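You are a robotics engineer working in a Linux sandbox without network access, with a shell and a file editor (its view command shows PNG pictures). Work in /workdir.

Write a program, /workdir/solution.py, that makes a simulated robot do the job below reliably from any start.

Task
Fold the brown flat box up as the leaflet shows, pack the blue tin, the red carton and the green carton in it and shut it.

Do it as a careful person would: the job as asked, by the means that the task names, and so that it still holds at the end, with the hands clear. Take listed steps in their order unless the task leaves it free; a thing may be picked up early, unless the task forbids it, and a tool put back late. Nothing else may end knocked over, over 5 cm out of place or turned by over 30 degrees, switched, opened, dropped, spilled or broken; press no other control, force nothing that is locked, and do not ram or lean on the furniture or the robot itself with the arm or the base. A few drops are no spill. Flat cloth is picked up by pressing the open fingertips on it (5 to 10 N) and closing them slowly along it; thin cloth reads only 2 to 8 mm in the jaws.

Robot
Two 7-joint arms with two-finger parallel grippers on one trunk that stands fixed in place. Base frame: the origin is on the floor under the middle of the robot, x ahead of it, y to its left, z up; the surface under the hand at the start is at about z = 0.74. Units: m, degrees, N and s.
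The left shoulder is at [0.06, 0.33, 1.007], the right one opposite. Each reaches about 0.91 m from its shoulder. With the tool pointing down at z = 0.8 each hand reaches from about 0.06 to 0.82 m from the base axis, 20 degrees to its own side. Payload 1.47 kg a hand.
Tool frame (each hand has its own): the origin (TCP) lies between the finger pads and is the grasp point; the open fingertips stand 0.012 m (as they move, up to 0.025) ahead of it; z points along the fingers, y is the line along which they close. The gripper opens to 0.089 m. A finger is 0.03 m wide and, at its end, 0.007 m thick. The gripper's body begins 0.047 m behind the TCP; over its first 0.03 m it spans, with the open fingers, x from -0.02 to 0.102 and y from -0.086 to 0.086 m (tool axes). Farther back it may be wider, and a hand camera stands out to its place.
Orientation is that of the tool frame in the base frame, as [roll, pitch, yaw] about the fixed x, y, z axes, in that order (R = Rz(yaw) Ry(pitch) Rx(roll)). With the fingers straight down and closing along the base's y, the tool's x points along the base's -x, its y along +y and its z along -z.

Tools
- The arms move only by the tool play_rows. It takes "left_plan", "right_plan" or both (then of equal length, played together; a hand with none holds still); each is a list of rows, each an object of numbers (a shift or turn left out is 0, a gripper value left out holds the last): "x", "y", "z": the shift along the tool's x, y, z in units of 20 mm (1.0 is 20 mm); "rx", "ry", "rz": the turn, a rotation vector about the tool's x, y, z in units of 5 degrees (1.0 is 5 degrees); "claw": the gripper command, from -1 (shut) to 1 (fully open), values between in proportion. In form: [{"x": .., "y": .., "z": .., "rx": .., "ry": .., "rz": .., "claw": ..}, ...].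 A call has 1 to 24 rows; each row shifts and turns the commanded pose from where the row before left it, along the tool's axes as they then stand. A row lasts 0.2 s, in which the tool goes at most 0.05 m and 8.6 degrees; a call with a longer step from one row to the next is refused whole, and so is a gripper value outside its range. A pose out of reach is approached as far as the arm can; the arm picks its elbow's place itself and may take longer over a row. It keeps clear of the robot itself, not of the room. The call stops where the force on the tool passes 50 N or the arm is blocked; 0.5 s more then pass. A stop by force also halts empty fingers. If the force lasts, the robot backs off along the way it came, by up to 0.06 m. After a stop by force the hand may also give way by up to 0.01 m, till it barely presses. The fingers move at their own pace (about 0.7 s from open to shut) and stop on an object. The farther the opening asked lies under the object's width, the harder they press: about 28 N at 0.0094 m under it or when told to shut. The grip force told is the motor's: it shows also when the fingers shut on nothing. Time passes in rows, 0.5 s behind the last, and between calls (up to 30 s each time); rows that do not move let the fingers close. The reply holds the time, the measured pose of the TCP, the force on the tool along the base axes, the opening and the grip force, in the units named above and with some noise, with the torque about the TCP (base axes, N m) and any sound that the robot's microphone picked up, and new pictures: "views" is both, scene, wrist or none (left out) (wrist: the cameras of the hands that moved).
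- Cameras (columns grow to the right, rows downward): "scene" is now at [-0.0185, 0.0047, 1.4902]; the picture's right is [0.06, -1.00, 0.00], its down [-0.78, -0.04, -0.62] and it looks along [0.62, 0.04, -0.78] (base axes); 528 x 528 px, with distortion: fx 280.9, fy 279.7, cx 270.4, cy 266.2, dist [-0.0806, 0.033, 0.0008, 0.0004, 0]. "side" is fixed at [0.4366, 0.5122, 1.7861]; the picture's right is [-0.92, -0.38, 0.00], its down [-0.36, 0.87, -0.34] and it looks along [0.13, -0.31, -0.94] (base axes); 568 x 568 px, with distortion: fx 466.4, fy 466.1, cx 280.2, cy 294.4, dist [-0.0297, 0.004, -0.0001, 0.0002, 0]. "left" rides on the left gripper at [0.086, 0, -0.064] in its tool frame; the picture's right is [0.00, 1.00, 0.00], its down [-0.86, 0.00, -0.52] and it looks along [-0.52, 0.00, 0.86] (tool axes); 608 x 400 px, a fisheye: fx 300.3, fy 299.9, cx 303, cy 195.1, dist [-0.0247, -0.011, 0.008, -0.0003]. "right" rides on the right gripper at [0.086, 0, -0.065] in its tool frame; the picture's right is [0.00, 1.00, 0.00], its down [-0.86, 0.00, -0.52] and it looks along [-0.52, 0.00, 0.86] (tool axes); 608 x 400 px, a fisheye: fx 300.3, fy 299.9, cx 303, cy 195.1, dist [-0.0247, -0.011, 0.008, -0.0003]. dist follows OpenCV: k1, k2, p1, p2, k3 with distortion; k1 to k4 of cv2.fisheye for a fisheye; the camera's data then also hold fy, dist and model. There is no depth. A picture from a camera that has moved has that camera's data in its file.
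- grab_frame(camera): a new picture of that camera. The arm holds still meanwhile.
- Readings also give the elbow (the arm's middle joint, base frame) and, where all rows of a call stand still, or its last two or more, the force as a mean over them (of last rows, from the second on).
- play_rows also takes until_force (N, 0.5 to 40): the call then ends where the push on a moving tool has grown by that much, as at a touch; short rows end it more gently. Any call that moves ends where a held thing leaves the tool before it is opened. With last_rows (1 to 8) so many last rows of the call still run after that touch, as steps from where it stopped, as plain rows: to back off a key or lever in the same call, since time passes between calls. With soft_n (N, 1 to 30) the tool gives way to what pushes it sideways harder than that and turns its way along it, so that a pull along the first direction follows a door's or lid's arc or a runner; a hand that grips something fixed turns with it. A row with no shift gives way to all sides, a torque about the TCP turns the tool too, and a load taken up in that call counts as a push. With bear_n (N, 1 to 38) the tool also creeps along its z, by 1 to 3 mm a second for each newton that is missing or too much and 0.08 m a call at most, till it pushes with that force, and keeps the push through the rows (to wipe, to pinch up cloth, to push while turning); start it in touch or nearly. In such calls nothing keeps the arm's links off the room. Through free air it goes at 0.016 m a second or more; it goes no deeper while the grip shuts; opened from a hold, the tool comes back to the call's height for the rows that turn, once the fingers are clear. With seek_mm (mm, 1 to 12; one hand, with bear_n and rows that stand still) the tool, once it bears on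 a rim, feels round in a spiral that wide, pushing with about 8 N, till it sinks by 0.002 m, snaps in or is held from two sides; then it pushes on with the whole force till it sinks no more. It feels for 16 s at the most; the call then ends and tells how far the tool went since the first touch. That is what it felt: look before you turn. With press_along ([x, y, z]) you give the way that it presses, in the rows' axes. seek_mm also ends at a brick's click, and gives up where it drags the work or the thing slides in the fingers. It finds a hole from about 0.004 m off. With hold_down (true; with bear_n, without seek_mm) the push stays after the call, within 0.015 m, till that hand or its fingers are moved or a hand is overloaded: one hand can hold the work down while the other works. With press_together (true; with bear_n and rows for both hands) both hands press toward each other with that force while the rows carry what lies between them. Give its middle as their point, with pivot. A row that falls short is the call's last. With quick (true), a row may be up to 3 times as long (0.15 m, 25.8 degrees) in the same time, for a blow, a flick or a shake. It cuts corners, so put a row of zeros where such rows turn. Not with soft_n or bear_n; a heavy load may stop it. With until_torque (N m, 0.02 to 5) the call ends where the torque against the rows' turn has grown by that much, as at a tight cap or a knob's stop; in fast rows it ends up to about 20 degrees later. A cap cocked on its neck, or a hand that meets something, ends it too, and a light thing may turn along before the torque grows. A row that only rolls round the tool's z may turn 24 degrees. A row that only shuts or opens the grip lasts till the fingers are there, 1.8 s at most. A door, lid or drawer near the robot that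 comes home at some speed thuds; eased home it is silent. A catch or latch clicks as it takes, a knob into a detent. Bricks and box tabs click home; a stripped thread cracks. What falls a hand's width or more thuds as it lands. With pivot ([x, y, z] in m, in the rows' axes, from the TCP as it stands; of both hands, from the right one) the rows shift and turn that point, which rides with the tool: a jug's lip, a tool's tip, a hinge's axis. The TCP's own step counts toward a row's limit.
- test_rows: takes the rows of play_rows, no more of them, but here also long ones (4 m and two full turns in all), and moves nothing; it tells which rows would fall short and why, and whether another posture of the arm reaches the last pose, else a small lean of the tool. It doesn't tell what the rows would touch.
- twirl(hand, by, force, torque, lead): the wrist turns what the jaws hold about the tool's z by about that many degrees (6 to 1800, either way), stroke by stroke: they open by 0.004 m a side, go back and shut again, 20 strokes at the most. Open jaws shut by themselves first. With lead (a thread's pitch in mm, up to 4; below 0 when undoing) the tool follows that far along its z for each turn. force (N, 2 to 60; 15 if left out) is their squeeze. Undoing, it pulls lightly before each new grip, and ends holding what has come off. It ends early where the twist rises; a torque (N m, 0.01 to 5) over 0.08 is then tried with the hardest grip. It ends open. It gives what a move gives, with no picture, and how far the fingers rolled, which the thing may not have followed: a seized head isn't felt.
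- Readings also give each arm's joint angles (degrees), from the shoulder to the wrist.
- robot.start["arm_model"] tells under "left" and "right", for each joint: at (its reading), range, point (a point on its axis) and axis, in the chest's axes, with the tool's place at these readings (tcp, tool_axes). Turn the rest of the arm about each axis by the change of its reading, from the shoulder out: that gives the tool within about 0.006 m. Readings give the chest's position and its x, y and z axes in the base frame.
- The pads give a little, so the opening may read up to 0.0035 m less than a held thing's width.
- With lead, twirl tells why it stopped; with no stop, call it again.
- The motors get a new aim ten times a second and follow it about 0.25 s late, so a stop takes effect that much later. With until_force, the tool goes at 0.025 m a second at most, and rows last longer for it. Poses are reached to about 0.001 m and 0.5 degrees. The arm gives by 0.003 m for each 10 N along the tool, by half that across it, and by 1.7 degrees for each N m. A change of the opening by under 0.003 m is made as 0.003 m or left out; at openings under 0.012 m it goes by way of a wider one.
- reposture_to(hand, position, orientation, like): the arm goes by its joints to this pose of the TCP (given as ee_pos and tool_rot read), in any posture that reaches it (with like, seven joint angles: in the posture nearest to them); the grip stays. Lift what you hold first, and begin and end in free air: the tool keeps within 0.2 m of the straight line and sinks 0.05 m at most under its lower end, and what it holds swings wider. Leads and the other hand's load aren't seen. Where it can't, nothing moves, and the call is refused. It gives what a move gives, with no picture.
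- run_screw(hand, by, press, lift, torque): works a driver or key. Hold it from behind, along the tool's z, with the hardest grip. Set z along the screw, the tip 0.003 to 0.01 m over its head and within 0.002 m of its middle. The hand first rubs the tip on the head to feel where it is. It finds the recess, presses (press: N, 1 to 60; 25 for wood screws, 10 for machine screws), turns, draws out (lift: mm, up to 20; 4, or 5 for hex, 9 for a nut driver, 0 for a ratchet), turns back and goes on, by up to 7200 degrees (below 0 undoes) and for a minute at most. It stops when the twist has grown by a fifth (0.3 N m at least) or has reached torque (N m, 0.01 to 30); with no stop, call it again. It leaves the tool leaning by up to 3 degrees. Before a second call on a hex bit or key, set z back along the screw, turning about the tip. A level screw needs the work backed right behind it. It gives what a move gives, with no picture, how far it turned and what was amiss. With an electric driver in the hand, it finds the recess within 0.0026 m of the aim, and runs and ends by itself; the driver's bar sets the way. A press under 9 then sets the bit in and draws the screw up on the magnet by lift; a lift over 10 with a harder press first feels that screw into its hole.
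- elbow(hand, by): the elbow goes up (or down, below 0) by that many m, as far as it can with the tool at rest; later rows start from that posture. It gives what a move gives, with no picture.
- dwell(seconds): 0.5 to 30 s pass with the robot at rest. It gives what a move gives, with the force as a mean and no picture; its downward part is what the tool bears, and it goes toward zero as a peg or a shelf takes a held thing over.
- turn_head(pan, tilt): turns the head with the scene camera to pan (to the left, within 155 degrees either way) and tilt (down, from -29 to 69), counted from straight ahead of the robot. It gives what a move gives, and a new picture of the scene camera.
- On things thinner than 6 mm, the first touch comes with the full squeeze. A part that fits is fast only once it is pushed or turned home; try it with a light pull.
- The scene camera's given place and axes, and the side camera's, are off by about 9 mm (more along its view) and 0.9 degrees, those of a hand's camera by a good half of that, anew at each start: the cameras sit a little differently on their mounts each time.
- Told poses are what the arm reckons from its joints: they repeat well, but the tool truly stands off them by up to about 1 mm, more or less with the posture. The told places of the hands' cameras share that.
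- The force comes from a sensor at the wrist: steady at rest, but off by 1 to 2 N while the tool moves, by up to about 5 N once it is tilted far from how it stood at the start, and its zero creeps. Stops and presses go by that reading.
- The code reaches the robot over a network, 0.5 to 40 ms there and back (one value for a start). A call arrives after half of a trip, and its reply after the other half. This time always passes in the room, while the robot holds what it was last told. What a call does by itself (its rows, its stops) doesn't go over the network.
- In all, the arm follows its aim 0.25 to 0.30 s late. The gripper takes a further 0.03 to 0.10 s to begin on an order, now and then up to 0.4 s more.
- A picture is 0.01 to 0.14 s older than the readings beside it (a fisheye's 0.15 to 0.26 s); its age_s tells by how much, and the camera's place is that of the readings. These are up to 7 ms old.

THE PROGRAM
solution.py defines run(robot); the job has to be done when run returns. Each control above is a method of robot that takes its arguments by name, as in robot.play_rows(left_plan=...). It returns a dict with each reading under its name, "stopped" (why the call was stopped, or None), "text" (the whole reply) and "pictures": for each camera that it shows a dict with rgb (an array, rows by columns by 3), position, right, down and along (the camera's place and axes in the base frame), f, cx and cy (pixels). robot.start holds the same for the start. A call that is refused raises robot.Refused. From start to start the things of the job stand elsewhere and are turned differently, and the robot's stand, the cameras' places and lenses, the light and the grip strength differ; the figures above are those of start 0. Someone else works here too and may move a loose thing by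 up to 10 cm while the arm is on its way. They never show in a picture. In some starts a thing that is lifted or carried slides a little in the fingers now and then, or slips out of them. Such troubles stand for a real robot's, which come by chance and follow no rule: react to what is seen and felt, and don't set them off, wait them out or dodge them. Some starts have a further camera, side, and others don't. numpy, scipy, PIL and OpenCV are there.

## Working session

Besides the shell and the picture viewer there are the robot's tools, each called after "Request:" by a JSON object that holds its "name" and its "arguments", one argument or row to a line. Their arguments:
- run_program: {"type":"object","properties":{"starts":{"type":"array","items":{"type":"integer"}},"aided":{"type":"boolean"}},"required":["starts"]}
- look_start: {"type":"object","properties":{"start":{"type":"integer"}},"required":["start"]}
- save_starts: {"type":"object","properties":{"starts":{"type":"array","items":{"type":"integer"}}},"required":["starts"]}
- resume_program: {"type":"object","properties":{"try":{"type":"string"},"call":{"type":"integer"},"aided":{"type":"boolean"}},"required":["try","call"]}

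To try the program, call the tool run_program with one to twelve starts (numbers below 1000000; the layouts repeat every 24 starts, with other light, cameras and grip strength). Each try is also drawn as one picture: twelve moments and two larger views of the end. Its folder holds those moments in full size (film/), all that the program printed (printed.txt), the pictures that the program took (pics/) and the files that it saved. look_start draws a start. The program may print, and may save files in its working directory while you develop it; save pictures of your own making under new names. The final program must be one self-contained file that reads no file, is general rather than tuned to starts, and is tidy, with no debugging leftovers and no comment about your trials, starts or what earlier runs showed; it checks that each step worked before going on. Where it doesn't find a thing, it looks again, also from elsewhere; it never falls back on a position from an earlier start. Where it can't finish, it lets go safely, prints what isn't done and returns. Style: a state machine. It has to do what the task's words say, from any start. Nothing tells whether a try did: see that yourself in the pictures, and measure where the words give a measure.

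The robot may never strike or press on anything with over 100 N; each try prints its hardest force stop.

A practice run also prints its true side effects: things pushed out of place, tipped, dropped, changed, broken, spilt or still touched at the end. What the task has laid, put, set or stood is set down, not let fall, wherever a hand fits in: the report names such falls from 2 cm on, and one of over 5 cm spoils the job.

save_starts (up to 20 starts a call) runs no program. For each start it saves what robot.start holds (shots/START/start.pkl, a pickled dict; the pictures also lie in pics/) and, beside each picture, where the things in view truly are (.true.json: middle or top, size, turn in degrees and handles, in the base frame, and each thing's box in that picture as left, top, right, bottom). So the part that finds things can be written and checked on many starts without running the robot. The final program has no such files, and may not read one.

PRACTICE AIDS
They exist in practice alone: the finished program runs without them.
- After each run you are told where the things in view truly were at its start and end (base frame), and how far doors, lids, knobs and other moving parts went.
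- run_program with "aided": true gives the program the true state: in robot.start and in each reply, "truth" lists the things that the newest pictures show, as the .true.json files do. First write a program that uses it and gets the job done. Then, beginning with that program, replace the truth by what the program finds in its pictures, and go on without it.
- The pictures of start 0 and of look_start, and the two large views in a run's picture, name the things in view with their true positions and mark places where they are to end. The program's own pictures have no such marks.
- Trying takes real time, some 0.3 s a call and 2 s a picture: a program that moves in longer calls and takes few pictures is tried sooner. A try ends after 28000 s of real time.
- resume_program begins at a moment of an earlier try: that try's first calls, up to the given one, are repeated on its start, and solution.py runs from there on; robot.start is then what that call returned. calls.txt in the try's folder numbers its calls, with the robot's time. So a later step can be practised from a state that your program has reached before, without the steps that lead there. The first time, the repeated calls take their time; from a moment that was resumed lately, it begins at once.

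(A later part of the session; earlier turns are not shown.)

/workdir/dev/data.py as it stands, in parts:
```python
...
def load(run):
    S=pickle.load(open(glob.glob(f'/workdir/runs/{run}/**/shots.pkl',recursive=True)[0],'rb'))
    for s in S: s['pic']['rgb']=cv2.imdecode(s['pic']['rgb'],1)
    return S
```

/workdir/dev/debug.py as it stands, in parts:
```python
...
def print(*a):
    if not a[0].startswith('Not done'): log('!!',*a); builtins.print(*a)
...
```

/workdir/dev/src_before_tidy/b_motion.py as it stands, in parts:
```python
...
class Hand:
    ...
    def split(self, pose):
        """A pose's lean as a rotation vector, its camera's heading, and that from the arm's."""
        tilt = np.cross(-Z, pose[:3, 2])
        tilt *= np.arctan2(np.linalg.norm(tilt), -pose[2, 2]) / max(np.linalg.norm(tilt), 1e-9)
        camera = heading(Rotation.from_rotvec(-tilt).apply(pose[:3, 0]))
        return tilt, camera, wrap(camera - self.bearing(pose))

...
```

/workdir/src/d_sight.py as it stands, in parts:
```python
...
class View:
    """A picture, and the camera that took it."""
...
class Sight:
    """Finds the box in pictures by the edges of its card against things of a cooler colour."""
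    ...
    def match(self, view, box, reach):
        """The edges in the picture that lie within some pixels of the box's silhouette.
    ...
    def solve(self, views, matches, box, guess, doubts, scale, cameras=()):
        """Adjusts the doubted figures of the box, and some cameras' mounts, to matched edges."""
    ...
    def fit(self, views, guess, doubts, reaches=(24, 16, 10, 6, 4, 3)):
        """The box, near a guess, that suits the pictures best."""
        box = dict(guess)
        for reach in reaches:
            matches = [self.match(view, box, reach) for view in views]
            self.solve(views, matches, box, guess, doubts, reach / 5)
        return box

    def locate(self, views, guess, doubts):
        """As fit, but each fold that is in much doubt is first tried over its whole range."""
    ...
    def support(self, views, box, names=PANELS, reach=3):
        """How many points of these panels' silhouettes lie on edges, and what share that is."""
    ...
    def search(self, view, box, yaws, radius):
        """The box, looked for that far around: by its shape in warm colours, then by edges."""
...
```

View /workdir/dev/ends053.png

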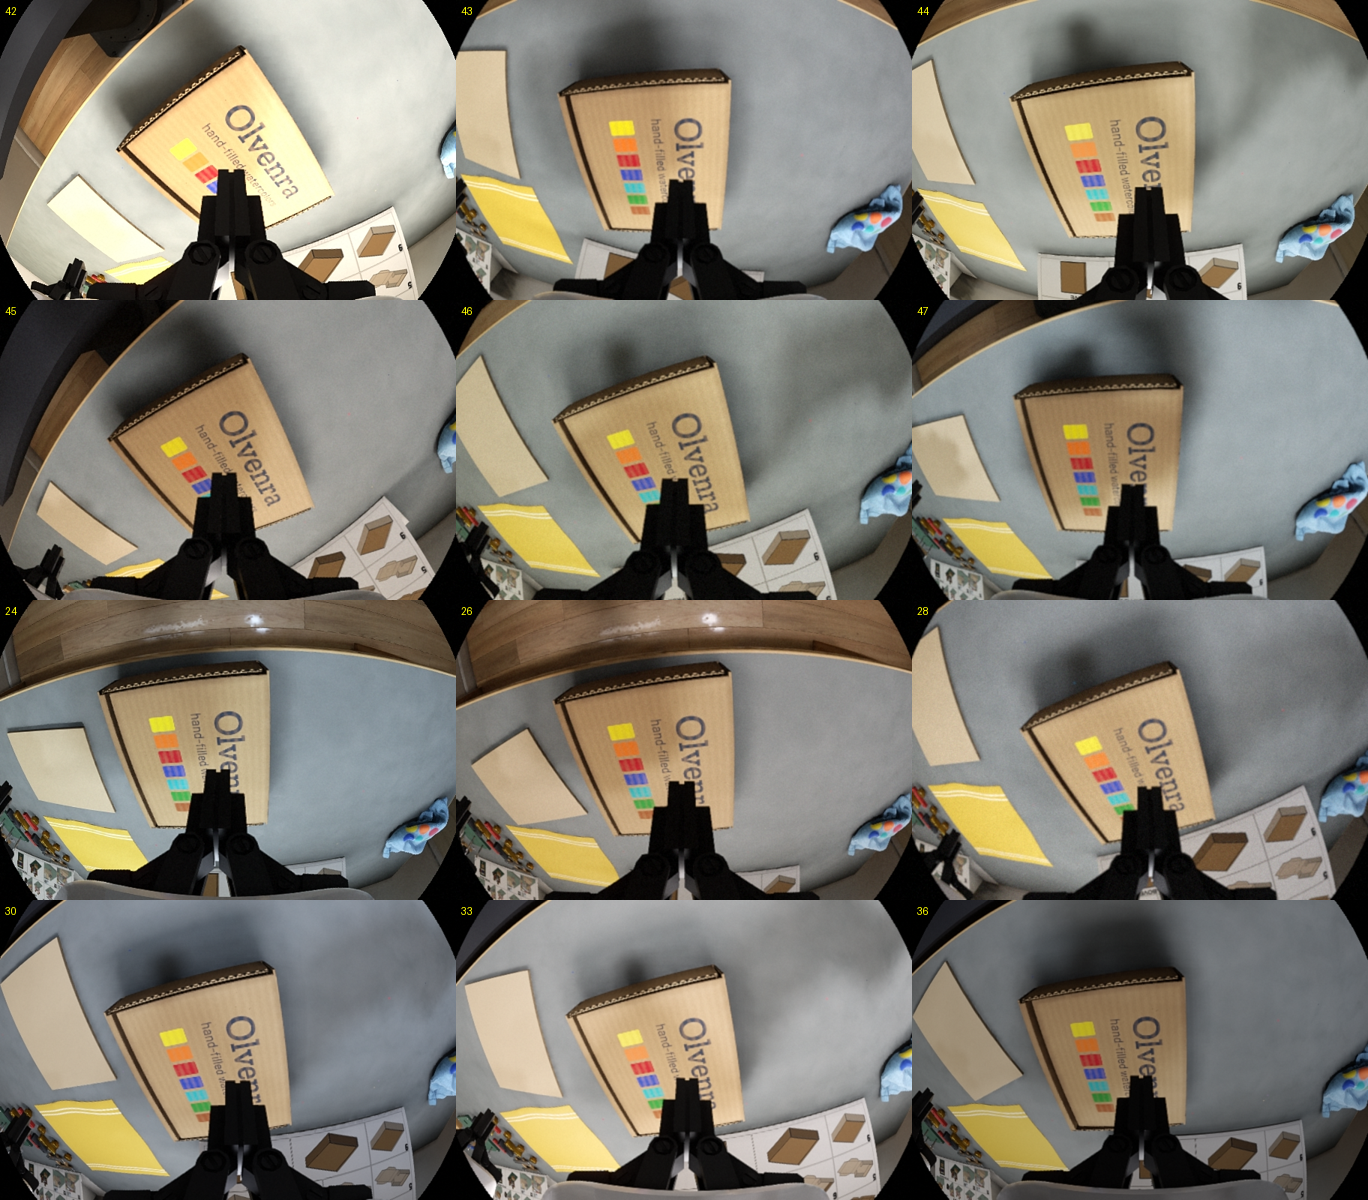

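View /workdir/dev/scene053.png

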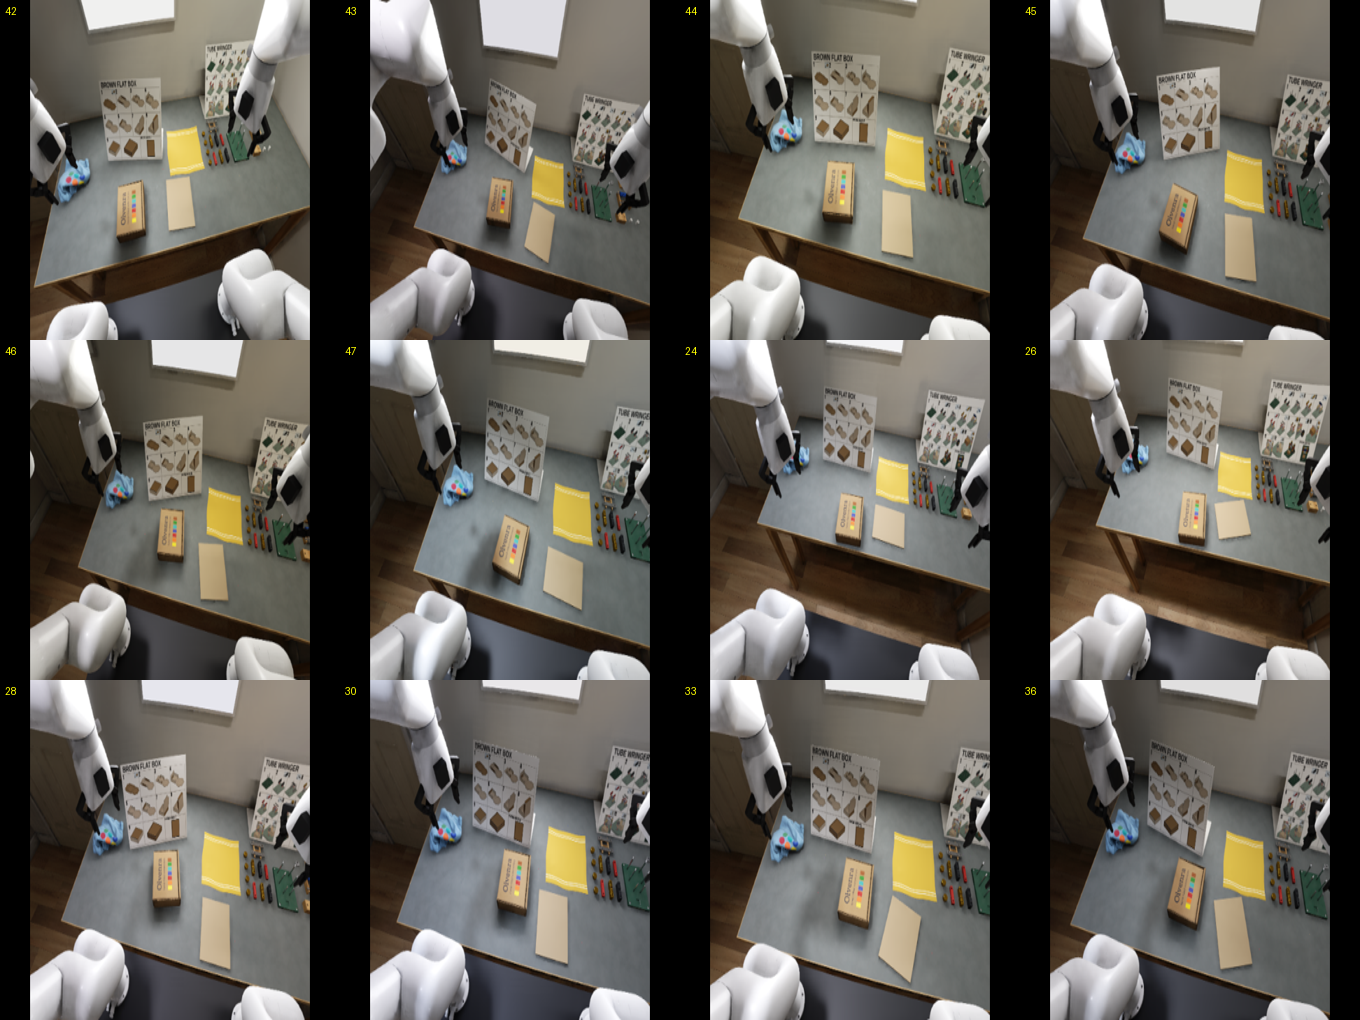

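```bash
cd /workdir && ls runs/053_start24/pics | grep png | tr '\n' ' '; sed -n 24,78p runs/053_start24/calls.txt | tr '\n' ';'; python3 - <<'E'
import glob
from PIL import Image, ImageDraw
fs=['runs/053_start36/pics/'+n for n in('029_right.png','067_right.png','088_right.png','406_left.png','433_left.png','487_left.png')]
r=sorted(glob.glob('runs/053_start24/pics/*_right.png'))
fs+=r[3:7][:1]+r[4:5]+r[6:7]
W,H=456,300; im=Image.new('RGB',(W*3,H*3))
for i,f in enumerate(fs):
    t=Image.open(f).convert('RGB').resize((W,H)); ImageDraw.Draw(t).text((5,5),f[9:],fill='yellow'); im.paste(t,(i%3*W,i//3*H))
im.save('dev/retry053.png')
E
```

```text
000_left.png 000_right.png 000_scene.png 000_side.png 007_scene.png 009_scene.png 013_left.png 014_right.png 019_left.png 020_right.png 032_right.png 064_scene.png 068_left.png 069_right.png 074_left.png 075_right.png 091_right.png 128_left.png 168_right.png 205_right.png 256_left.png 279_left.png 291_left.png 338_left.png 342_scene.png 343_right.png 346_right.png 350_right.png 356_right.png 360_left.png 371_scene.png 374_left.png 375_right.png 379_left.png 380_right.png 388_right.png 393_right.png 398_right.png 402_left.png 409_right.png 412_scene.png 413_right.png 416_right.png 420_right.png 425_right.png 429_left.png 436_right.png 441_right.png 446_right.png 450_left.png 457_right.png 461_left.png 488_left.png 24 43.5 s dwell;25 43.5 s grab_frame;26 45.0 s play_rows;27 46.9 s play_rows;28 48.7 s play_rows;29 49.9 s play_rows;30 50.7 s play_rows;31 55.3 s play_rows;32 56.8 s dwell;33 58.4 s play_rows;34 59.9 s dwell;35 61.1 s play_rows;36 62.3 s play_rows;37 66.5 s play_rows;38 68.7 s play_rows;39 75.2 s dwell;40 76.7 s play_rows;41 78.2 s play_rows;42 79.4 s play_rows;43 80.8 s play_rows;44 86.2 s play_rows;45 89.0 s play_rows;46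 90.1 s reposture_to;47 92.0 s reposture_to;48 93.1 s dwell;49 93.1 s grab_frame;50 97.2 s play_rows;51 98.3 s dwell;52 98.3 s grab_frame;53 98.3 s grab_frame;54 104.5 s play_rows;55 106.1 s play_rows;56 107.1 s dwell;57 107.2 s grab_frame;58 107.2 s grab_frame;59 112.6 s play_rows;60 114.2 s play_rows;61 115.2 s reposture_to;62 117.3 s reposture_to;63 121.5 s play_rows;64 123.1 s play_rows;65 124.4 s play_rows;66 125.8 s play_rows;67 127.2 s play_rows;68 132.6 s play_rows;69 135.8 s play_rows;70 136.8 s dwell;71 136.8 s grab_frame;72 138.3 s play_rows;73 140.2 s play_rows;74 142.0 s play_rows;75 143.4 s play_rows;76 148.0 s play_rows;77 149.5 s dwell;78 151.2 s play_rows;
```

View /workdir/dev/retry053.png

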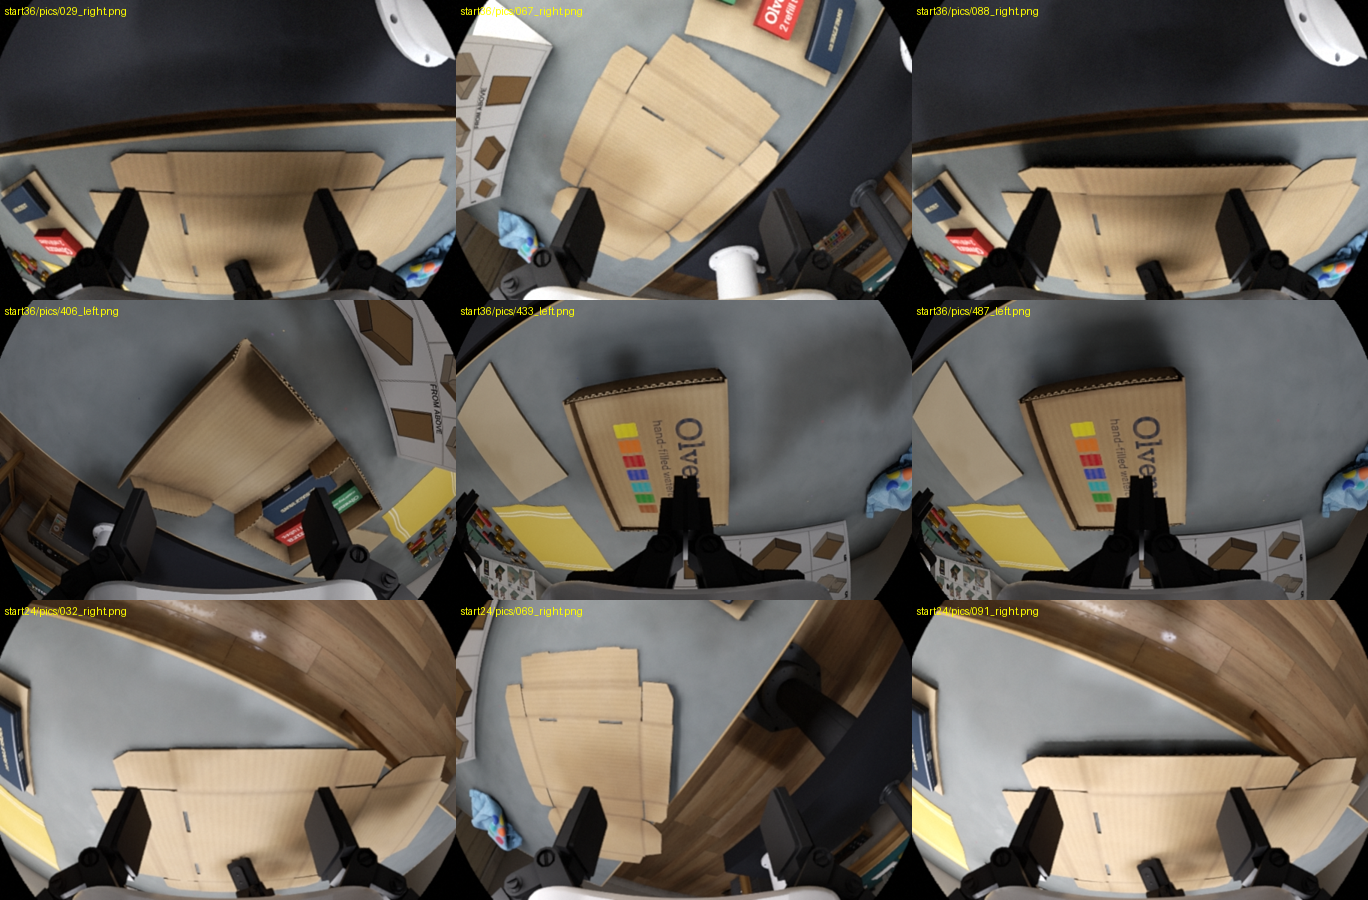

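```bash
cd /workdir && for d in runs/04[4-9]_* runs/050* runs/051*; do f=$(find $d -name log.txt); [ -n "$f" ] && awk -v d=$d '/^== /{s=$2} (s==1||s==3)&&/wait\/fold_sid/{a=$0; getline; match(a,/F\[[^]]*\]/); fa=substr(a,RSTART,RLENGTH); if(s==1){match(a,/ r\[[^]]*\] F\[[^]]*\]/); fa=substr(a,RSTART,RLENGTH)}; match($0,/F\[[^]]*\]/); print d, s, fa, substr($0,RSTART,RLENGTH)}' $f; done | awk '$2==1' | cut -c1-150
```

```text
runs/044_start16 1  r[-90.9 -34.4 29.2] F[-3.8 -0.5 1.8] F[-0. -0.1 -0.1]
runs/044_start2 1  r[-91.3 -35. 29.2] F[-3.1 0.3 1.5] F[0.1 -0. 0.2]
runs/044_start4 1  r[-91.4 -34.3 28.5] F[-4.1 0.1 1.2] F[0.1 -0.1 -0.2]
runs/044_start6 1  r[-90.6 -35.1 29.1] F[-3.1 0.6 2.3] F[-0.4 0.4 0.4]
runs/045_start0 1  r[-91.4 -32.5 28. ] F[-4. 1.1 1.4] F[-0.2 0.3 0. ]
runs/045_start14 1  r[-90.2 -34.8 29.2] F[-3.3 0.2 1.3] F[0.2 -0.4 0.1]
runs/046_start12 1  r[-90.7 -35.5 28.6] F[-3.7 0.6 1.5] F[-0. 0.4 -0.4]
runs/046_start15 1  r[-90.4 -34.6 29.3] F[-3.5 0.3 1. ] F[0.5 0.1 0. ]
runs/046_start17 1  r[-91.4 -34.6 28.7] F[-3.9 0.5 1.6] F[-0.1 0.3 0. ]
runs/046_start9 1  r[-91. -35.5 29.1] F[-2.3 -0.1 1.7] F[0.2 -0.2 -0.2]
runs/049_start12 1  r[-90. -34.8 30.4] F[-2.7 -0.1 1.8] F[0.1 0.2 -0.2]
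runs/049_start15 1  r[-90.8 -34.9 28.6] F[-3.7 0.8 1.2] F[-0. -0.3 -0.1]
runs/049_start17 1  r[-91.4 -34.6 28.6] F[-4. -0.2 1.6] F[-0.1 0.4 -0.1]
runs/049_start9 1  r[-90.5 -35.6 29.2] F[-1.9 -0.9 2.5] F[0.2 0.1 -0.2]
runs/050_start25 1  r[-91.2 -34.7 28.9] F[-4.8 -0.5 1.3] F[-0.5 0.2 0. ]
runs/050_start27 1  r[-90.4 -33.8 29.3] F[-2.6 1. 1.5] F[0.2 -0. -0.3]
runs/050_start29 1  r[-90.5 -35.9 28.1] F[-4.6 1.1 1.9] F[0.3 0.3 0.5]
runs/050_start31 1  r[-90. -34. 28.9] F[-4.3 -0.3 2.4] F[0. 0.1 0.4]
runs/050_start32 1  r[-90.5 -34.1 28.7] F[-4. 0.2 1.8] F[0.1 -0. 0.1]
runs/050_start34 1  r[-91.5 -34.5 28.4] F[-3.4 -0. 2.3] F[0.1 0.5 0. ]
runs/050_start35 1  r[-90.3 -34.3 29.1] F[-3.4 0.7 1.7] F[-0.3 -0.1 -0.3]
runs/050_start37 1  r[-91. -34.1 28.9] F[-4.1 -0.3 2.3] F[0.1 0.1 0.1]
runs/051_start17 1  r[-90.7 -33.9 29.1] F[-3.2 0.4 1.6] F[0.1 0.2 -0.1]
runs/051_start9 1  r[-91.2 -35.8 28.8] F[-3.2 -1.4 1.8] F[0.2 0.2 0. ]
```

```bash
cd /workdir && cat runs/053_start36/pics/433_left.json | head -c 900; echo; ls runs/053_start42/pics | grep png | head -20 | tr '\n' ' '; cat > dev/t9.py <<'E'
import sys,glob,json,numpy as np
sys.path.insert(0,'/workdir/dev'); sys.path.insert(0,'/workdir')
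from PIL import Image
import importlib
S=importlib.import_module(sys.argv[1] if len(sys.argv)>1 and sys.argv[1] in('final_v1','solution') else 'solution')
def view(f):
    j=json.load(open(f[:-4]+'.json')); j['rgb']=np.array(Image.open(f).convert('RGB')); j.setdefault('f',j.get('fx'))
    return S.View(f[:-4].split('_')[-1],j)
def pics(run): return [f for f in sorted(glob.glob(f'/workdir/runs/{run}/pics/*.png')) if '/000_' not in f]
def calibrate(fs):
    vs=[view(f) for f in fs]; s=S.Sight(); flat=dict(dict.fromkeys(S.PANELS,0.0),x=500,y=150,yaw=0)
    b0=s.search(vs[0],flat,range(-180,180,3),650); b=s.calibrate(vs,b0)
    return s,b0,b,[s.support([v],b) for v in vs]
E
cd dev && python3 - <<'E'
from t9 import *
P=pics('053_start42')
for k in (1,7):
    print([p[-13:] for p in P[k:k+5]])
    s,b0,b,sup=calibrate(P[k:k+5]); print([round(b0[k],1) for k in S.ROUGH],[round(b[k],1) for k in S.ROUGH],[(int(h),round(float(x),2)) for h,x in sup])
E
```

```text
{"position": [0.2652, 0.1801, 0.9787], "right": [0.2051, 0.9788, -0.0015], "down": [0.838, -0.1748, 0.5169], "along": [0.5057, -0.1072, -0.8561], "f": 300.3, "cx": 303.0, "cy": 195.1, "fy": 299.9, "dist": [-0.0247, -0.011, 0.008, -0.0003], "model": "fisheye", "age_s": 0.192}
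000_left.png 000_right.png 000_scene.png 000_side.png 006_scene.png 008_scene.png 012_left.png 013_right.png 018_left.png 019_right.png 030_scene.png 032_scene.png 036_left.png 037_right.png 042_left.png 043_right.png 053_right.png 096_left.png 137_right.png 175_right.png ['008_scene.png', '/012_left.png', '013_right.png', '/018_left.png', '019_right.png']
[np.float64(470.5), np.float64(163.1), np.float64(-37.5)] [np.float64(455.4), np.float64(168.5), np.float64(-37.4)] [(160, 0.89), (43, 0.31), (128, 0.72), (108, 0.79), (136, 0.77)]
['032_scene.png', '/036_left.png', '037_right.png', '/042_left.png', '043_right.png']
[np.float64(470.6), np.float64(162.8), np.float64(-37.7)] [np.float64(455.7), np.float64(168.3), np.float64(-37.5)] [(166, 0.9), (78, 0.55), (123, 0.69), (110, 0.81), (141, 0.8)]
```

```bash
cd /workdir/dev && cat > t10.py <<'E'
from t9 import *
import pickle,re
out={}
for d in sorted(glob.glob('/workdir/runs/053_*'))+sorted(glob.glob('/workdir/runs/050_*')):
    r=d.split('/')[-1]; P=pics(r); k=7 if r=='053_start42' else 1
    s,b0,b,sup=calibrate(P[k:k+5]); out[r]=(s.mounts,b)
    print(r,[round(float(x),2) for h,x in sup],[int(h) for h,x in sup],flush=True)
pickle.dump(out,open('cal053.pkl','wb'))
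E
time python3 t10.py; python3 - <<'E'
from PIL import Image
im=Image.new('RGB',(1216,400))
for i,n in enumerate(('012_left','036_left')): im.paste(Image.open(f'/workdir/runs/053_start42/pics/{n}.png'),(608*i,0))
im.save('/workdir/dev/o42.png')
E
```

```text
053_start24 [0.78, 0.72, 0.75, 0.69, 0.75] [129, 97, 106, 80, 96]
053_start26 [0.84, 0.72, 0.6, 0.73, 0.64] [124, 101, 99, 76, 87]
053_start28 [0.86, 0.78, 0.77, 0.75, 0.74] [169, 149, 134, 129, 102]
053_start30 [0.91, 0.71, 0.79, 0.77, 0.75] [179, 106, 140, 124, 140]
053_start33 [0.84, 0.77, 0.82, 0.82, 0.78] [162, 117, 143, 158, 118]
053_start36 [0.9, 0.76, 0.82, 0.74, 0.8] [178, 133, 149, 145, 128]
053_start42 [0.9, 0.55, 0.69, 0.81, 0.8] [166, 78, 123, 110, 141]
053_start43 [0.92, 0.75, 0.72, 0.82, 0.8] [155, 124, 117, 107, 113]
053_start44 [0.86, 0.76, 0.73, 0.79, 0.81] [164, 137, 132, 132, 129]
053_start45 [0.88, 0.82, 0.83, 0.78, 0.78] [172, 117, 151, 120, 142]
053_start46 [0.87, 0.81, 0.79, 0.76, 0.76] [170, 124, 147, 127, 136]
053_start47 [0.87, 0.76, 0.7, 0.78, 0.77] [154, 104, 122, 140, 113]
050_start25 [0.83, 0.76, 0.8, 0.76, 0.75] [165, 117, 145, 125, 126]
050_start27 [0.88, 0.85, 0.76, 0.86, 0.74] [174, 138, 138, 143, 121]
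050_start29 [0.84, 0.74, 0.61, 0.83, 0.76] [134, 117, 89, 91, 121]
050_start31 [0.78, 0.63, 0.55, 0.67, 0.55] [138, 91, 87, 93, 66]
050_start32 [0.85, 0.8, 0.82, 0.84, 0.75] [167, 135, 150, 139, 124]
050_start34 [0.87, 0.81, 0.79, 0.74, 0.75] [173, 124, 145, 124, 117]
050_start35 [0.81, 0.75, 0.62, 0.7, 0.75] [134, 126, 105, 92, 119]
050_start37 [0.83, 0.76, 0.78, 0.8, 0.77] [165, 127, 142, 130, 127]
real	0m17.692s
user	0m17.556s
sys	0m0.227s
```

View /workdir/dev/o42.png

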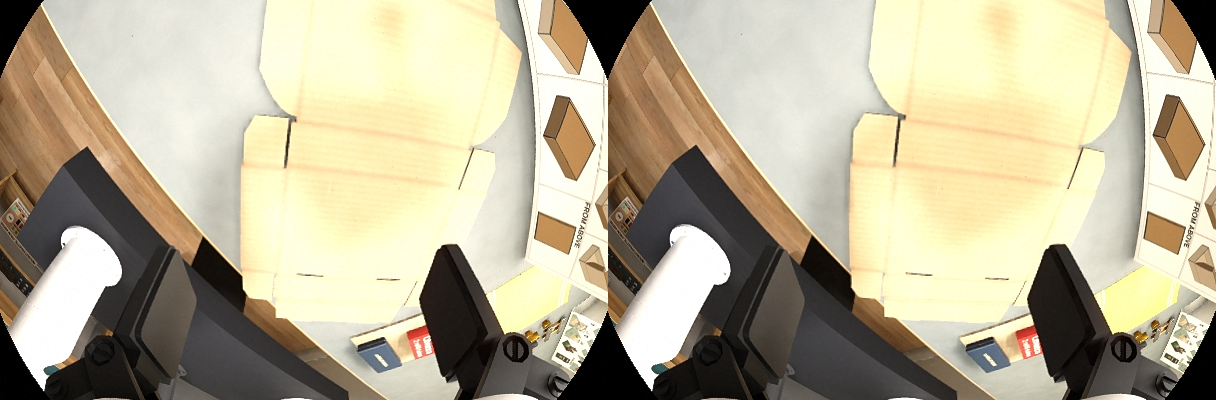

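```bash
cd /workdir/dev && cat > t11.py <<'E'
from t9 import *
import pickle
def cal(self,views,guess,reaches):
    cameras=sorted({v.camera for v in views})
    matches=[self.match(v,self.fit([v],guess,S.ROUGH,(36,24,16,10,6)),5) for v in views]
    box=dict(guess)
    for reach in reaches:
        self.solve(views,matches,box,guess,S.ROUGH,reach/5,cameras)
        matches=[self.match(v,box,reach) for v in views]
    return box
runs=[('053_start42',1),('053_start42',7),('050_start31',1),('053_start26',1),('050_start29',1),('053_start36',1)]
for r,k in runs:
    vs=[view(f) for f in pics(r)[k:k+5]]; s=S.Sight(); flat=dict(dict.fromkeys(S.PANELS,0.0),x=500,y=150,yaw=0)
    b0=s.search(vs[0],flat,range(-180,180,3),650)
    for reaches in ((6,4,3),(12,8,6,4,3),(16,12,8,6,4,3)):
        s=S.Sight(); b=cal(s,vs,b0,reaches)
        print(r,k,reaches,np.round([b[k] for k in S.ROUGH],1),[round(float(s.support([v],b)[1]),2) for v in vs],s.mounts['left'].round(1),s.mounts['right'].round(1))
E
python3 t11.py
cat > t12.py <<'E'
from t9 import *
import pickle
C=pickle.load(open('cal053.pkl','rb'))
END={42:(454,187,1),43:(452,191,4),44:(470,178,6),45:(406,179,-9),46:(470,105,6),47:(412,116,-9),24:(550,129,2),26:(549,119,3),28:(453,140,13),30:(437,98,0),33:(430,70,-3),36:(408,118,-5)}
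shut={'near side':89,'far side':89,'near front ear':90,'far front ear':90,'near back ear':93,'far back ear':93,'front wall':90,'wall top':81,'inner wall':98,'back wall':88,'lid':89,'flap':90,'near wing':88,'far wing':88}
rng=np.random.default_rng(0)
for n,(x,y,yaw) in END.items():
    r=f'053_start{n}'; s=S.Sight(); s.mounts=C[r][0]
    fs=[f for f in pics(r) if f.endswith('left.png')][-1:]
    if n==36: fs=[f'/workdir/runs/{r}/pics/433_left.png']+fs
    for f in fs:
        v=view(f); line=f'{n} '
        for nm,doubts in (('PLACE',S.PLACE),('PINNED',S.PINNED),('mid',{'x':3,'y':3,'yaw':1})):
            res=[]
            for dx,dy in ((0,0),(2,3),(-2,3),(2,-2),(-2,-2),(0,5)):
                g=dict(dict.fromkeys(S.PANELS,0.),**shut,x=x+dx,y=y+dy,yaw=yaw)
                b=s.locate([v],g,{**doubts,'back wall':3,'lid':8}); h,sh=s.support([v],b)
                res.append((np.hypot(b['x']-g['x'],b['y']-g['y']),sh,b['back wall']+b['lid'],h))
            res=np.array(res); line+=f"| {nm} mv{res[:,0].max():.1f} sh{res[:,1].min():.2f} h{res[:,3].min():.0f} sum{res[:,2].min():.0f}-{res[:,2].max():.0f} "
        print(line,flush=True)
E
python3 t12.py
```

```text
053_start42 1 (6, 4, 3) [455.4 168.5 -37.4] [0.89, 0.31, 0.72, 0.79, 0.77] [-0.3  5.1  7.4 -0.2 -0.4  0.2] [ -1.8   3.8 -10.2  -0.5  -0.4   0. ]
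053_start42 1 (12, 8, 6, 4, 3) [455.4 168.5 -37.4] [0.91, 0.33, 0.71, 0.78, 0.78] [-0.3  5.3  7.5 -0.2 -0.4  0.2] [ -1.7   3.9 -10.2  -0.5  -0.4   0. ]
053_start42 1 (16, 12, 8, 6, 4, 3) [455.5 168.6 -37.4] [0.92, 0.31, 0.73, 0.79, 0.79] [-0.6  5.5  7.6 -0.2 -0.4  0.2] [ -1.8   3.9 -10.2  -0.5  -0.3   0. ]
053_start42 7 (6, 4, 3) [455.7 168.3 -37.5] [0.9, 0.55, 0.69, 0.81, 0.8] [ 0.1  6.   7.5  0.  -0.5  0.3] [ -1.3   3.6 -10.1  -0.6  -0.4   0.2]
053_start42 7 (12, 8, 6, 4, 3) [455.7 168.3 -37.5] [0.88, 0.59, 0.72, 0.82, 0.76] [ 0.4  5.9  7.4  0.  -0.5  0.3] [ -1.4   3.5 -10.1  -0.6  -0.4   0.2]
053_start42 7 (16, 12, 8, 6, 4, 3) [455.7 168.3 -37.5] [0.9, 0.55, 0.68, 0.83, 0.74] [ 0.1  6.   7.5  0.  -0.5  0.3] [ -1.4   3.6 -10.1  -0.6  -0.4   0.1]
050_start31 1 (6, 4, 3) [389.6 240.2  16.9] [0.78, 0.63, 0.55, 0.67, 0.55] [-1.7  0.3 -1.7  0.4 -0.3 -0.5] [-1.6  4.5 -2.1 -0.4 -0.6  0. ]
050_start31 1 (12, 8, 6, 4, 3) [389.5 240.4  17. ] [0.8, 0.67, 0.57, 0.65, 0.55] [-1.6  0.9 -1.8  0.5 -0.3 -0.5] [-1.7  4.6 -2.1 -0.4 -0.6 -0. ]
050_start31 1 (16, 12, 8, 6, 4, 3) [389.6 240.2  16.9] [0.78, 0.66, 0.58, 0.64, 0.53] [-1.7 -0.2 -1.7  0.3 -0.3 -0.4] [-1.7  4.7 -2.2 -0.3 -0.6  0. ]
053_start26 1 (6, 4, 3) [583.5 200.7  28.9] [0.84, 0.72, 0.6, 0.73, 0.64] [ 2.  -0.9  6.1 -0.3 -0.1  0.1] [-0.6  0.5  6.4 -0.2  0.1  0. ]
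053_start26 1 (12, 8, 6, 4, 3) [583.5 200.7  29. ] [0.85, 0.69, 0.61, 0.73, 0.65] [ 1.9 -0.8  6.2 -0.4 -0.1  0. ] [-0.6  0.5  6.5 -0.2  0.1 -0. ]
053_start26 1 (16, 12, 8, 6, 4, 3) [583.4 200.8  28.9] [0.84, 0.7, 0.62, 0.71, 0.69] [ 2.  -0.8  6.2 -0.3 -0.1  0. ] [-0.7  0.5  6.4 -0.2  0.1 -0. ]
050_start29 1 (6, 4, 3) [473.5  50.7  37.9] [0.84, 0.74, 0.61, 0.83, 0.76] [ 3.1  0.5  7.6  0.4 -0.   0.1] [-1.4  4.4  2.1 -0.2 -0.1  0.4]
050_start29 1 (12, 8, 6, 4, 3) [473.4  50.8  37.9] [0.85, 0.76, 0.59, 0.8, 0.76] [ 3.2  0.6  7.6  0.4 -0.   0.1] [-1.5  4.4  2.  -0.2 -0.1  0.4]
050_start29 1 (16, 12, 8, 6, 4, 3) [473.3  50.8  37.9] [0.82, 0.73, 0.61, 0.78, 0.72] [ 3.3  0.7  7.5  0.4 -0.   0.1] [-1.6  4.4  2.1 -0.2 -0.1  0.4]
053_start36 1 (6, 4, 3) [351.  159.   -5.3] [0.9, 0.76, 0.82, 0.74, 0.8] [ -0.7  -0.5 -11.5  -0.1   0.    0.3] [ 1.5  1.2 -2.9  0.4 -0.2  0. ]
053_start36 1 (12, 8, 6, 4, 3) [351.  159.   -5.3] [0.87, 0.75, 0.83, 0.78, 0.78] [ -0.7  -0.4 -11.5  -0.1   0.    0.3] [ 1.5  1.3 -2.9  0.4 -0.2 -0. ]
053_start36 1 (16, 12, 8, 6, 4, 3) [351.  159.   -5.3] [0.86, 0.77, 0.82, 0.77, 0.8] [ -0.7  -0.3 -11.5  -0.1   0.    0.3] [ 1.6  1.3 -3.   0.4 -0.2 -0. ]
42 | PLACE mv5.7 sh0.71 h96 sum177-177 | PINNED mv3.4 sh0.49 h81 sum177-179 | mid mv5.7 sh0.67 h91 sum177-178 
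43 | PLACE mv6.5 sh0.60 h98 sum178-178 | PINNED mv5.1 sh0.67 h97 sum172-180 | mid mv6.2 sh0.60 h97 sum178-179 
44 | PLACE mv5.6 sh0.79 h110 sum178-178 | PINNED mv5.3 sh0.67 h94 sum178-179 | mid mv5.5 sh0.77 h106 sum178-178 
45 | PLACE mv5.0 sh0.63 h85 sum177-177 | PINNED mv5.0 sh0.66 h90 sum177-178 | mid mv5.0 sh0.69 h94 sum176-177 
46 | PLACE mv5.6 sh0.69 h105 sum176-177 | PINNED mv5.4 sh0.64 h97 sum177-177 | mid mv5.5 sh0.66 h101 sum176-177 
47 | PLACE mv5.9 sh0.70 h102 sum178-178 | PINNED mv5.7 sh0.55 h91 sum178-179 | mid mv5.8 sh0.67 h99 sum178-178 
24 | PLACE mv6.3 sh0.74 h98 sum178-178 | PINNED mv5.9 sh0.73 h96 sum178-179 | mid mv6.3 sh0.71 h94 sum178-178 
26 | PLACE mv5.2 sh0.75 h100 sum178-178 | PINNED mv5.1 sh0.66 h96 sum178-179 | mid mv5.2 sh0.75 h102 sum178-178 
28 | PLACE mv5.9 sh0.74 h99 sum175-179 | PINNED mv5.6 sh0.64 h87 sum175-179 | mid mv5.9 sh0.65 h92 sum175-179 
30 | PLACE mv4.3 sh0.76 h96 sum179-179 | PINNED mv4.1 sh0.64 h86 sum178-179 | mid mv4.2 sh0.75 h97 sum178-179 
33 | PLACE mv6.6 sh0.72 h100 sum179-179 | PINNED mv6.3 sh0.66 h93 sum179-179 | mid mv6.6 sh0.74 h102 sum179-179 
36 | PLACE mv17.8 sh0.55 h126 sum173-173 | PINNED mv6.0 sh0.66 h90 sum173-180 | mid mv16.0 sh0.59 h93 sum173-178 
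36 | PLACE mv11.6 sh0.65 h92 sum172-178 | PINNED mv5.4 sh0.64 h85 sum178-179 | mid mv5.5 sh0.66 h89 sum178-178 
```

Request:
{"name": "save_starts", "arguments": {
  "starts": [100,101,102,103,104,105,106,107,108,109,110,111,112,113,114,115,116,117,118,119]
}}

```text
shots/100: start.pkl, pics/000_scene.true.json, pics/000_right.true.json, pics/000_left.true.json, pics/000_side.true.json
shots/101: start.pkl, pics/000_scene.true.json, pics/000_right.true.json, pics/000_left.true.json, pics/000_side.true.json
shots/102: start.pkl, pics/000_scene.true.json, pics/000_right.true.json, pics/000_left.true.json, pics/000_side.true.json
shots/103: start.pkl, pics/000_scene.true.json, pics/000_right.true.json, pics/000_left.true.json, pics/000_side.true.json
shots/104: start.pkl, pics/000_scene.true.json, pics/000_right.true.json, pics/000_left.true.json, pics/000_side.true.json
shots/105: start.pkl, pics/000_scene.true.json, pics/000_right.true.json, pics/000_left.true.json, pics/000_side.true.json
shots/106: start.pkl, pics/000_scene.true.json, pics/000_right.true.json, pics/000_left.true.json, pics/000_side.true.json
shots/107: start.pkl, pics/000_scene.true.json, pics/000_right.true.json, pics/000_left.true.json, pics/000_side.true.json
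shots/108: start.pkl, pics/000_scene.true.json, pics/000_right.true.json, pics/000_left.true.json, pics/000_side.true.json
shots/109: start.pkl, pics/000_scene.true.json, pics/000_right.true.json, pics/000_left.true.json, pics/000_side.true.json
shots/110: start.pkl, pics/000_scene.true.json, pics/000_right.true.json, pics/000_left.true.json, pics/000_side.true.json
shots/111: start.pkl, pics/000_scene.true.json, pics/000_right.true.json, pics/000_left.true.json, pics/000_side.true.json
shots/112: start.pkl, pics/000_scene.true.json, pics/000_right.true.json, pics/000_left.true.json, pics/000_side.true.json
shots/113: start.pkl, pics/000_scene.true.json, pics/000_right.true.json, pics/000_left.true.json, pics/000_side.true.json
shots/114: start.pkl, pics/000_scene.true.json, pics/000_right.true.json, pics/000_left.true.json, pics/000_side.true.json
shots/115: start.pkl, pics/000_scene.true.json, pics/000_right.true.json, pics/000_left.true.json, pics/000_side.true.json
shots/116: start.pkl, pics/000_scene.true.json, pics/000_right.true.json, pics/000_left.true.json, pics/000_side.true.json
shots/117: start.pkl, pics/000_scene.true.json, pics/000_right.true.json, pics/000_left.true.json, pics/000_side.true.json
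shots/118: start.pkl, pics/000_scene.true.json, pics/000_right.true.json, pics/000_left.true.json, pics/000_side.true.json
shots/119: start.pkl, pics/000_scene.true.json, pics/000_right.true.json, pics/000_left.true.json, pics/000_side.true.json
```

Request:
{"name": "save_starts", "arguments": {
  "starts": [120,121,122,123,124,125,126,127,128,129,130,131,132,133,134,135,136,137,138,139]
}}

```text
shots/120: start.pkl, pics/000_scene.true.json, pics/000_right.true.json, pics/000_left.true.json, pics/000_side.true.json
shots/121: start.pkl, pics/000_scene.true.json, pics/000_right.true.json, pics/000_left.true.json, pics/000_side.true.json
shots/122: start.pkl, pics/000_scene.true.json, pics/000_right.true.json, pics/000_left.true.json, pics/000_side.true.json
shots/123: start.pkl, pics/000_scene.true.json, pics/000_right.true.json, pics/000_left.true.json, pics/000_side.true.json
shots/124: start.pkl, pics/000_scene.true.json, pics/000_right.true.json, pics/000_left.true.json, pics/000_side.true.json
shots/125: start.pkl, pics/000_scene.true.json, pics/000_right.true.json, pics/000_left.true.json, pics/000_side.true.json
shots/126: start.pkl, pics/000_scene.true.json, pics/000_right.true.json, pics/000_left.true.json, pics/000_side.true.json
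shots/127: start.pkl, pics/000_scene.true.json, pics/000_right.true.json, pics/000_left.true.json, pics/000_side.true.json
shots/128: start.pkl, pics/000_scene.true.json, pics/000_right.true.json, pics/000_left.true.json, pics/000_side.true.json
shots/129: start.pkl, pics/000_scene.true.json, pics/000_right.true.json, pics/000_left.true.json, pics/000_side.true.json
shots/130: start.pkl, pics/000_scene.true.json, pics/000_right.true.json, pics/000_left.true.json, pics/000_side.true.json
shots/131: start.pkl, pics/000_scene.true.json, pics/000_right.true.json, pics/000_left.true.json, pics/000_side.true.json
shots/132: start.pkl, pics/000_scene.true.json, pics/000_right.true.json, pics/000_left.true.json, pics/000_side.true.json
shots/133: start.pkl, pics/000_scene.true.json, pics/000_right.true.json, pics/000_left.true.json, pics/000_side.true.json
shots/134: start.pkl, pics/000_scene.true.json, pics/000_right.true.json, pics/000_left.true.json, pics/000_side.true.json
shots/135: start.pkl, pics/000_scene.true.json, pics/000_right.true.json, pics/000_left.true.json, pics/000_side.true.json
shots/136: start.pkl, pics/000_scene.true.json, pics/000_right.true.json, pics/000_left.true.json, pics/000_side.true.json
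shots/137: start.pkl, pics/000_scene.true.json, pics/000_right.true.json, pics/000_left.true.json, pics/000_side.true.json
shots/138: start.pkl, pics/000_scene.true.json, pics/000_right.true.json, pics/000_left.true.json, pics/000_side.true.json
shots/139: start.pkl, pics/000_scene.true.json, pics/000_right.true.json, pics/000_left.true.json, pics/000_side.true.json
```

```bash
cd /workdir && cmp solution.py dev/final_v1.py && echo same && wc solution.py && ls && ls shots | head -80
```

```text
same
 1473  8600 70284 solution.py
B
L
LL
dev
mont.py
pics
runs
shots
solution.py
src
start0
v
vis.py
0
1
10
100
101
102
103
104
105
106
107
108
109
11
110
111
112
113
114
115
116
117
118
119
12
120
121
122
123
124
125
126
127
128
129
13
130
131
132
133
134
135
136
137
138
139
14
15
16
17
18
19
2
20
21
22
23
3
4
5
6
7
8
9
```

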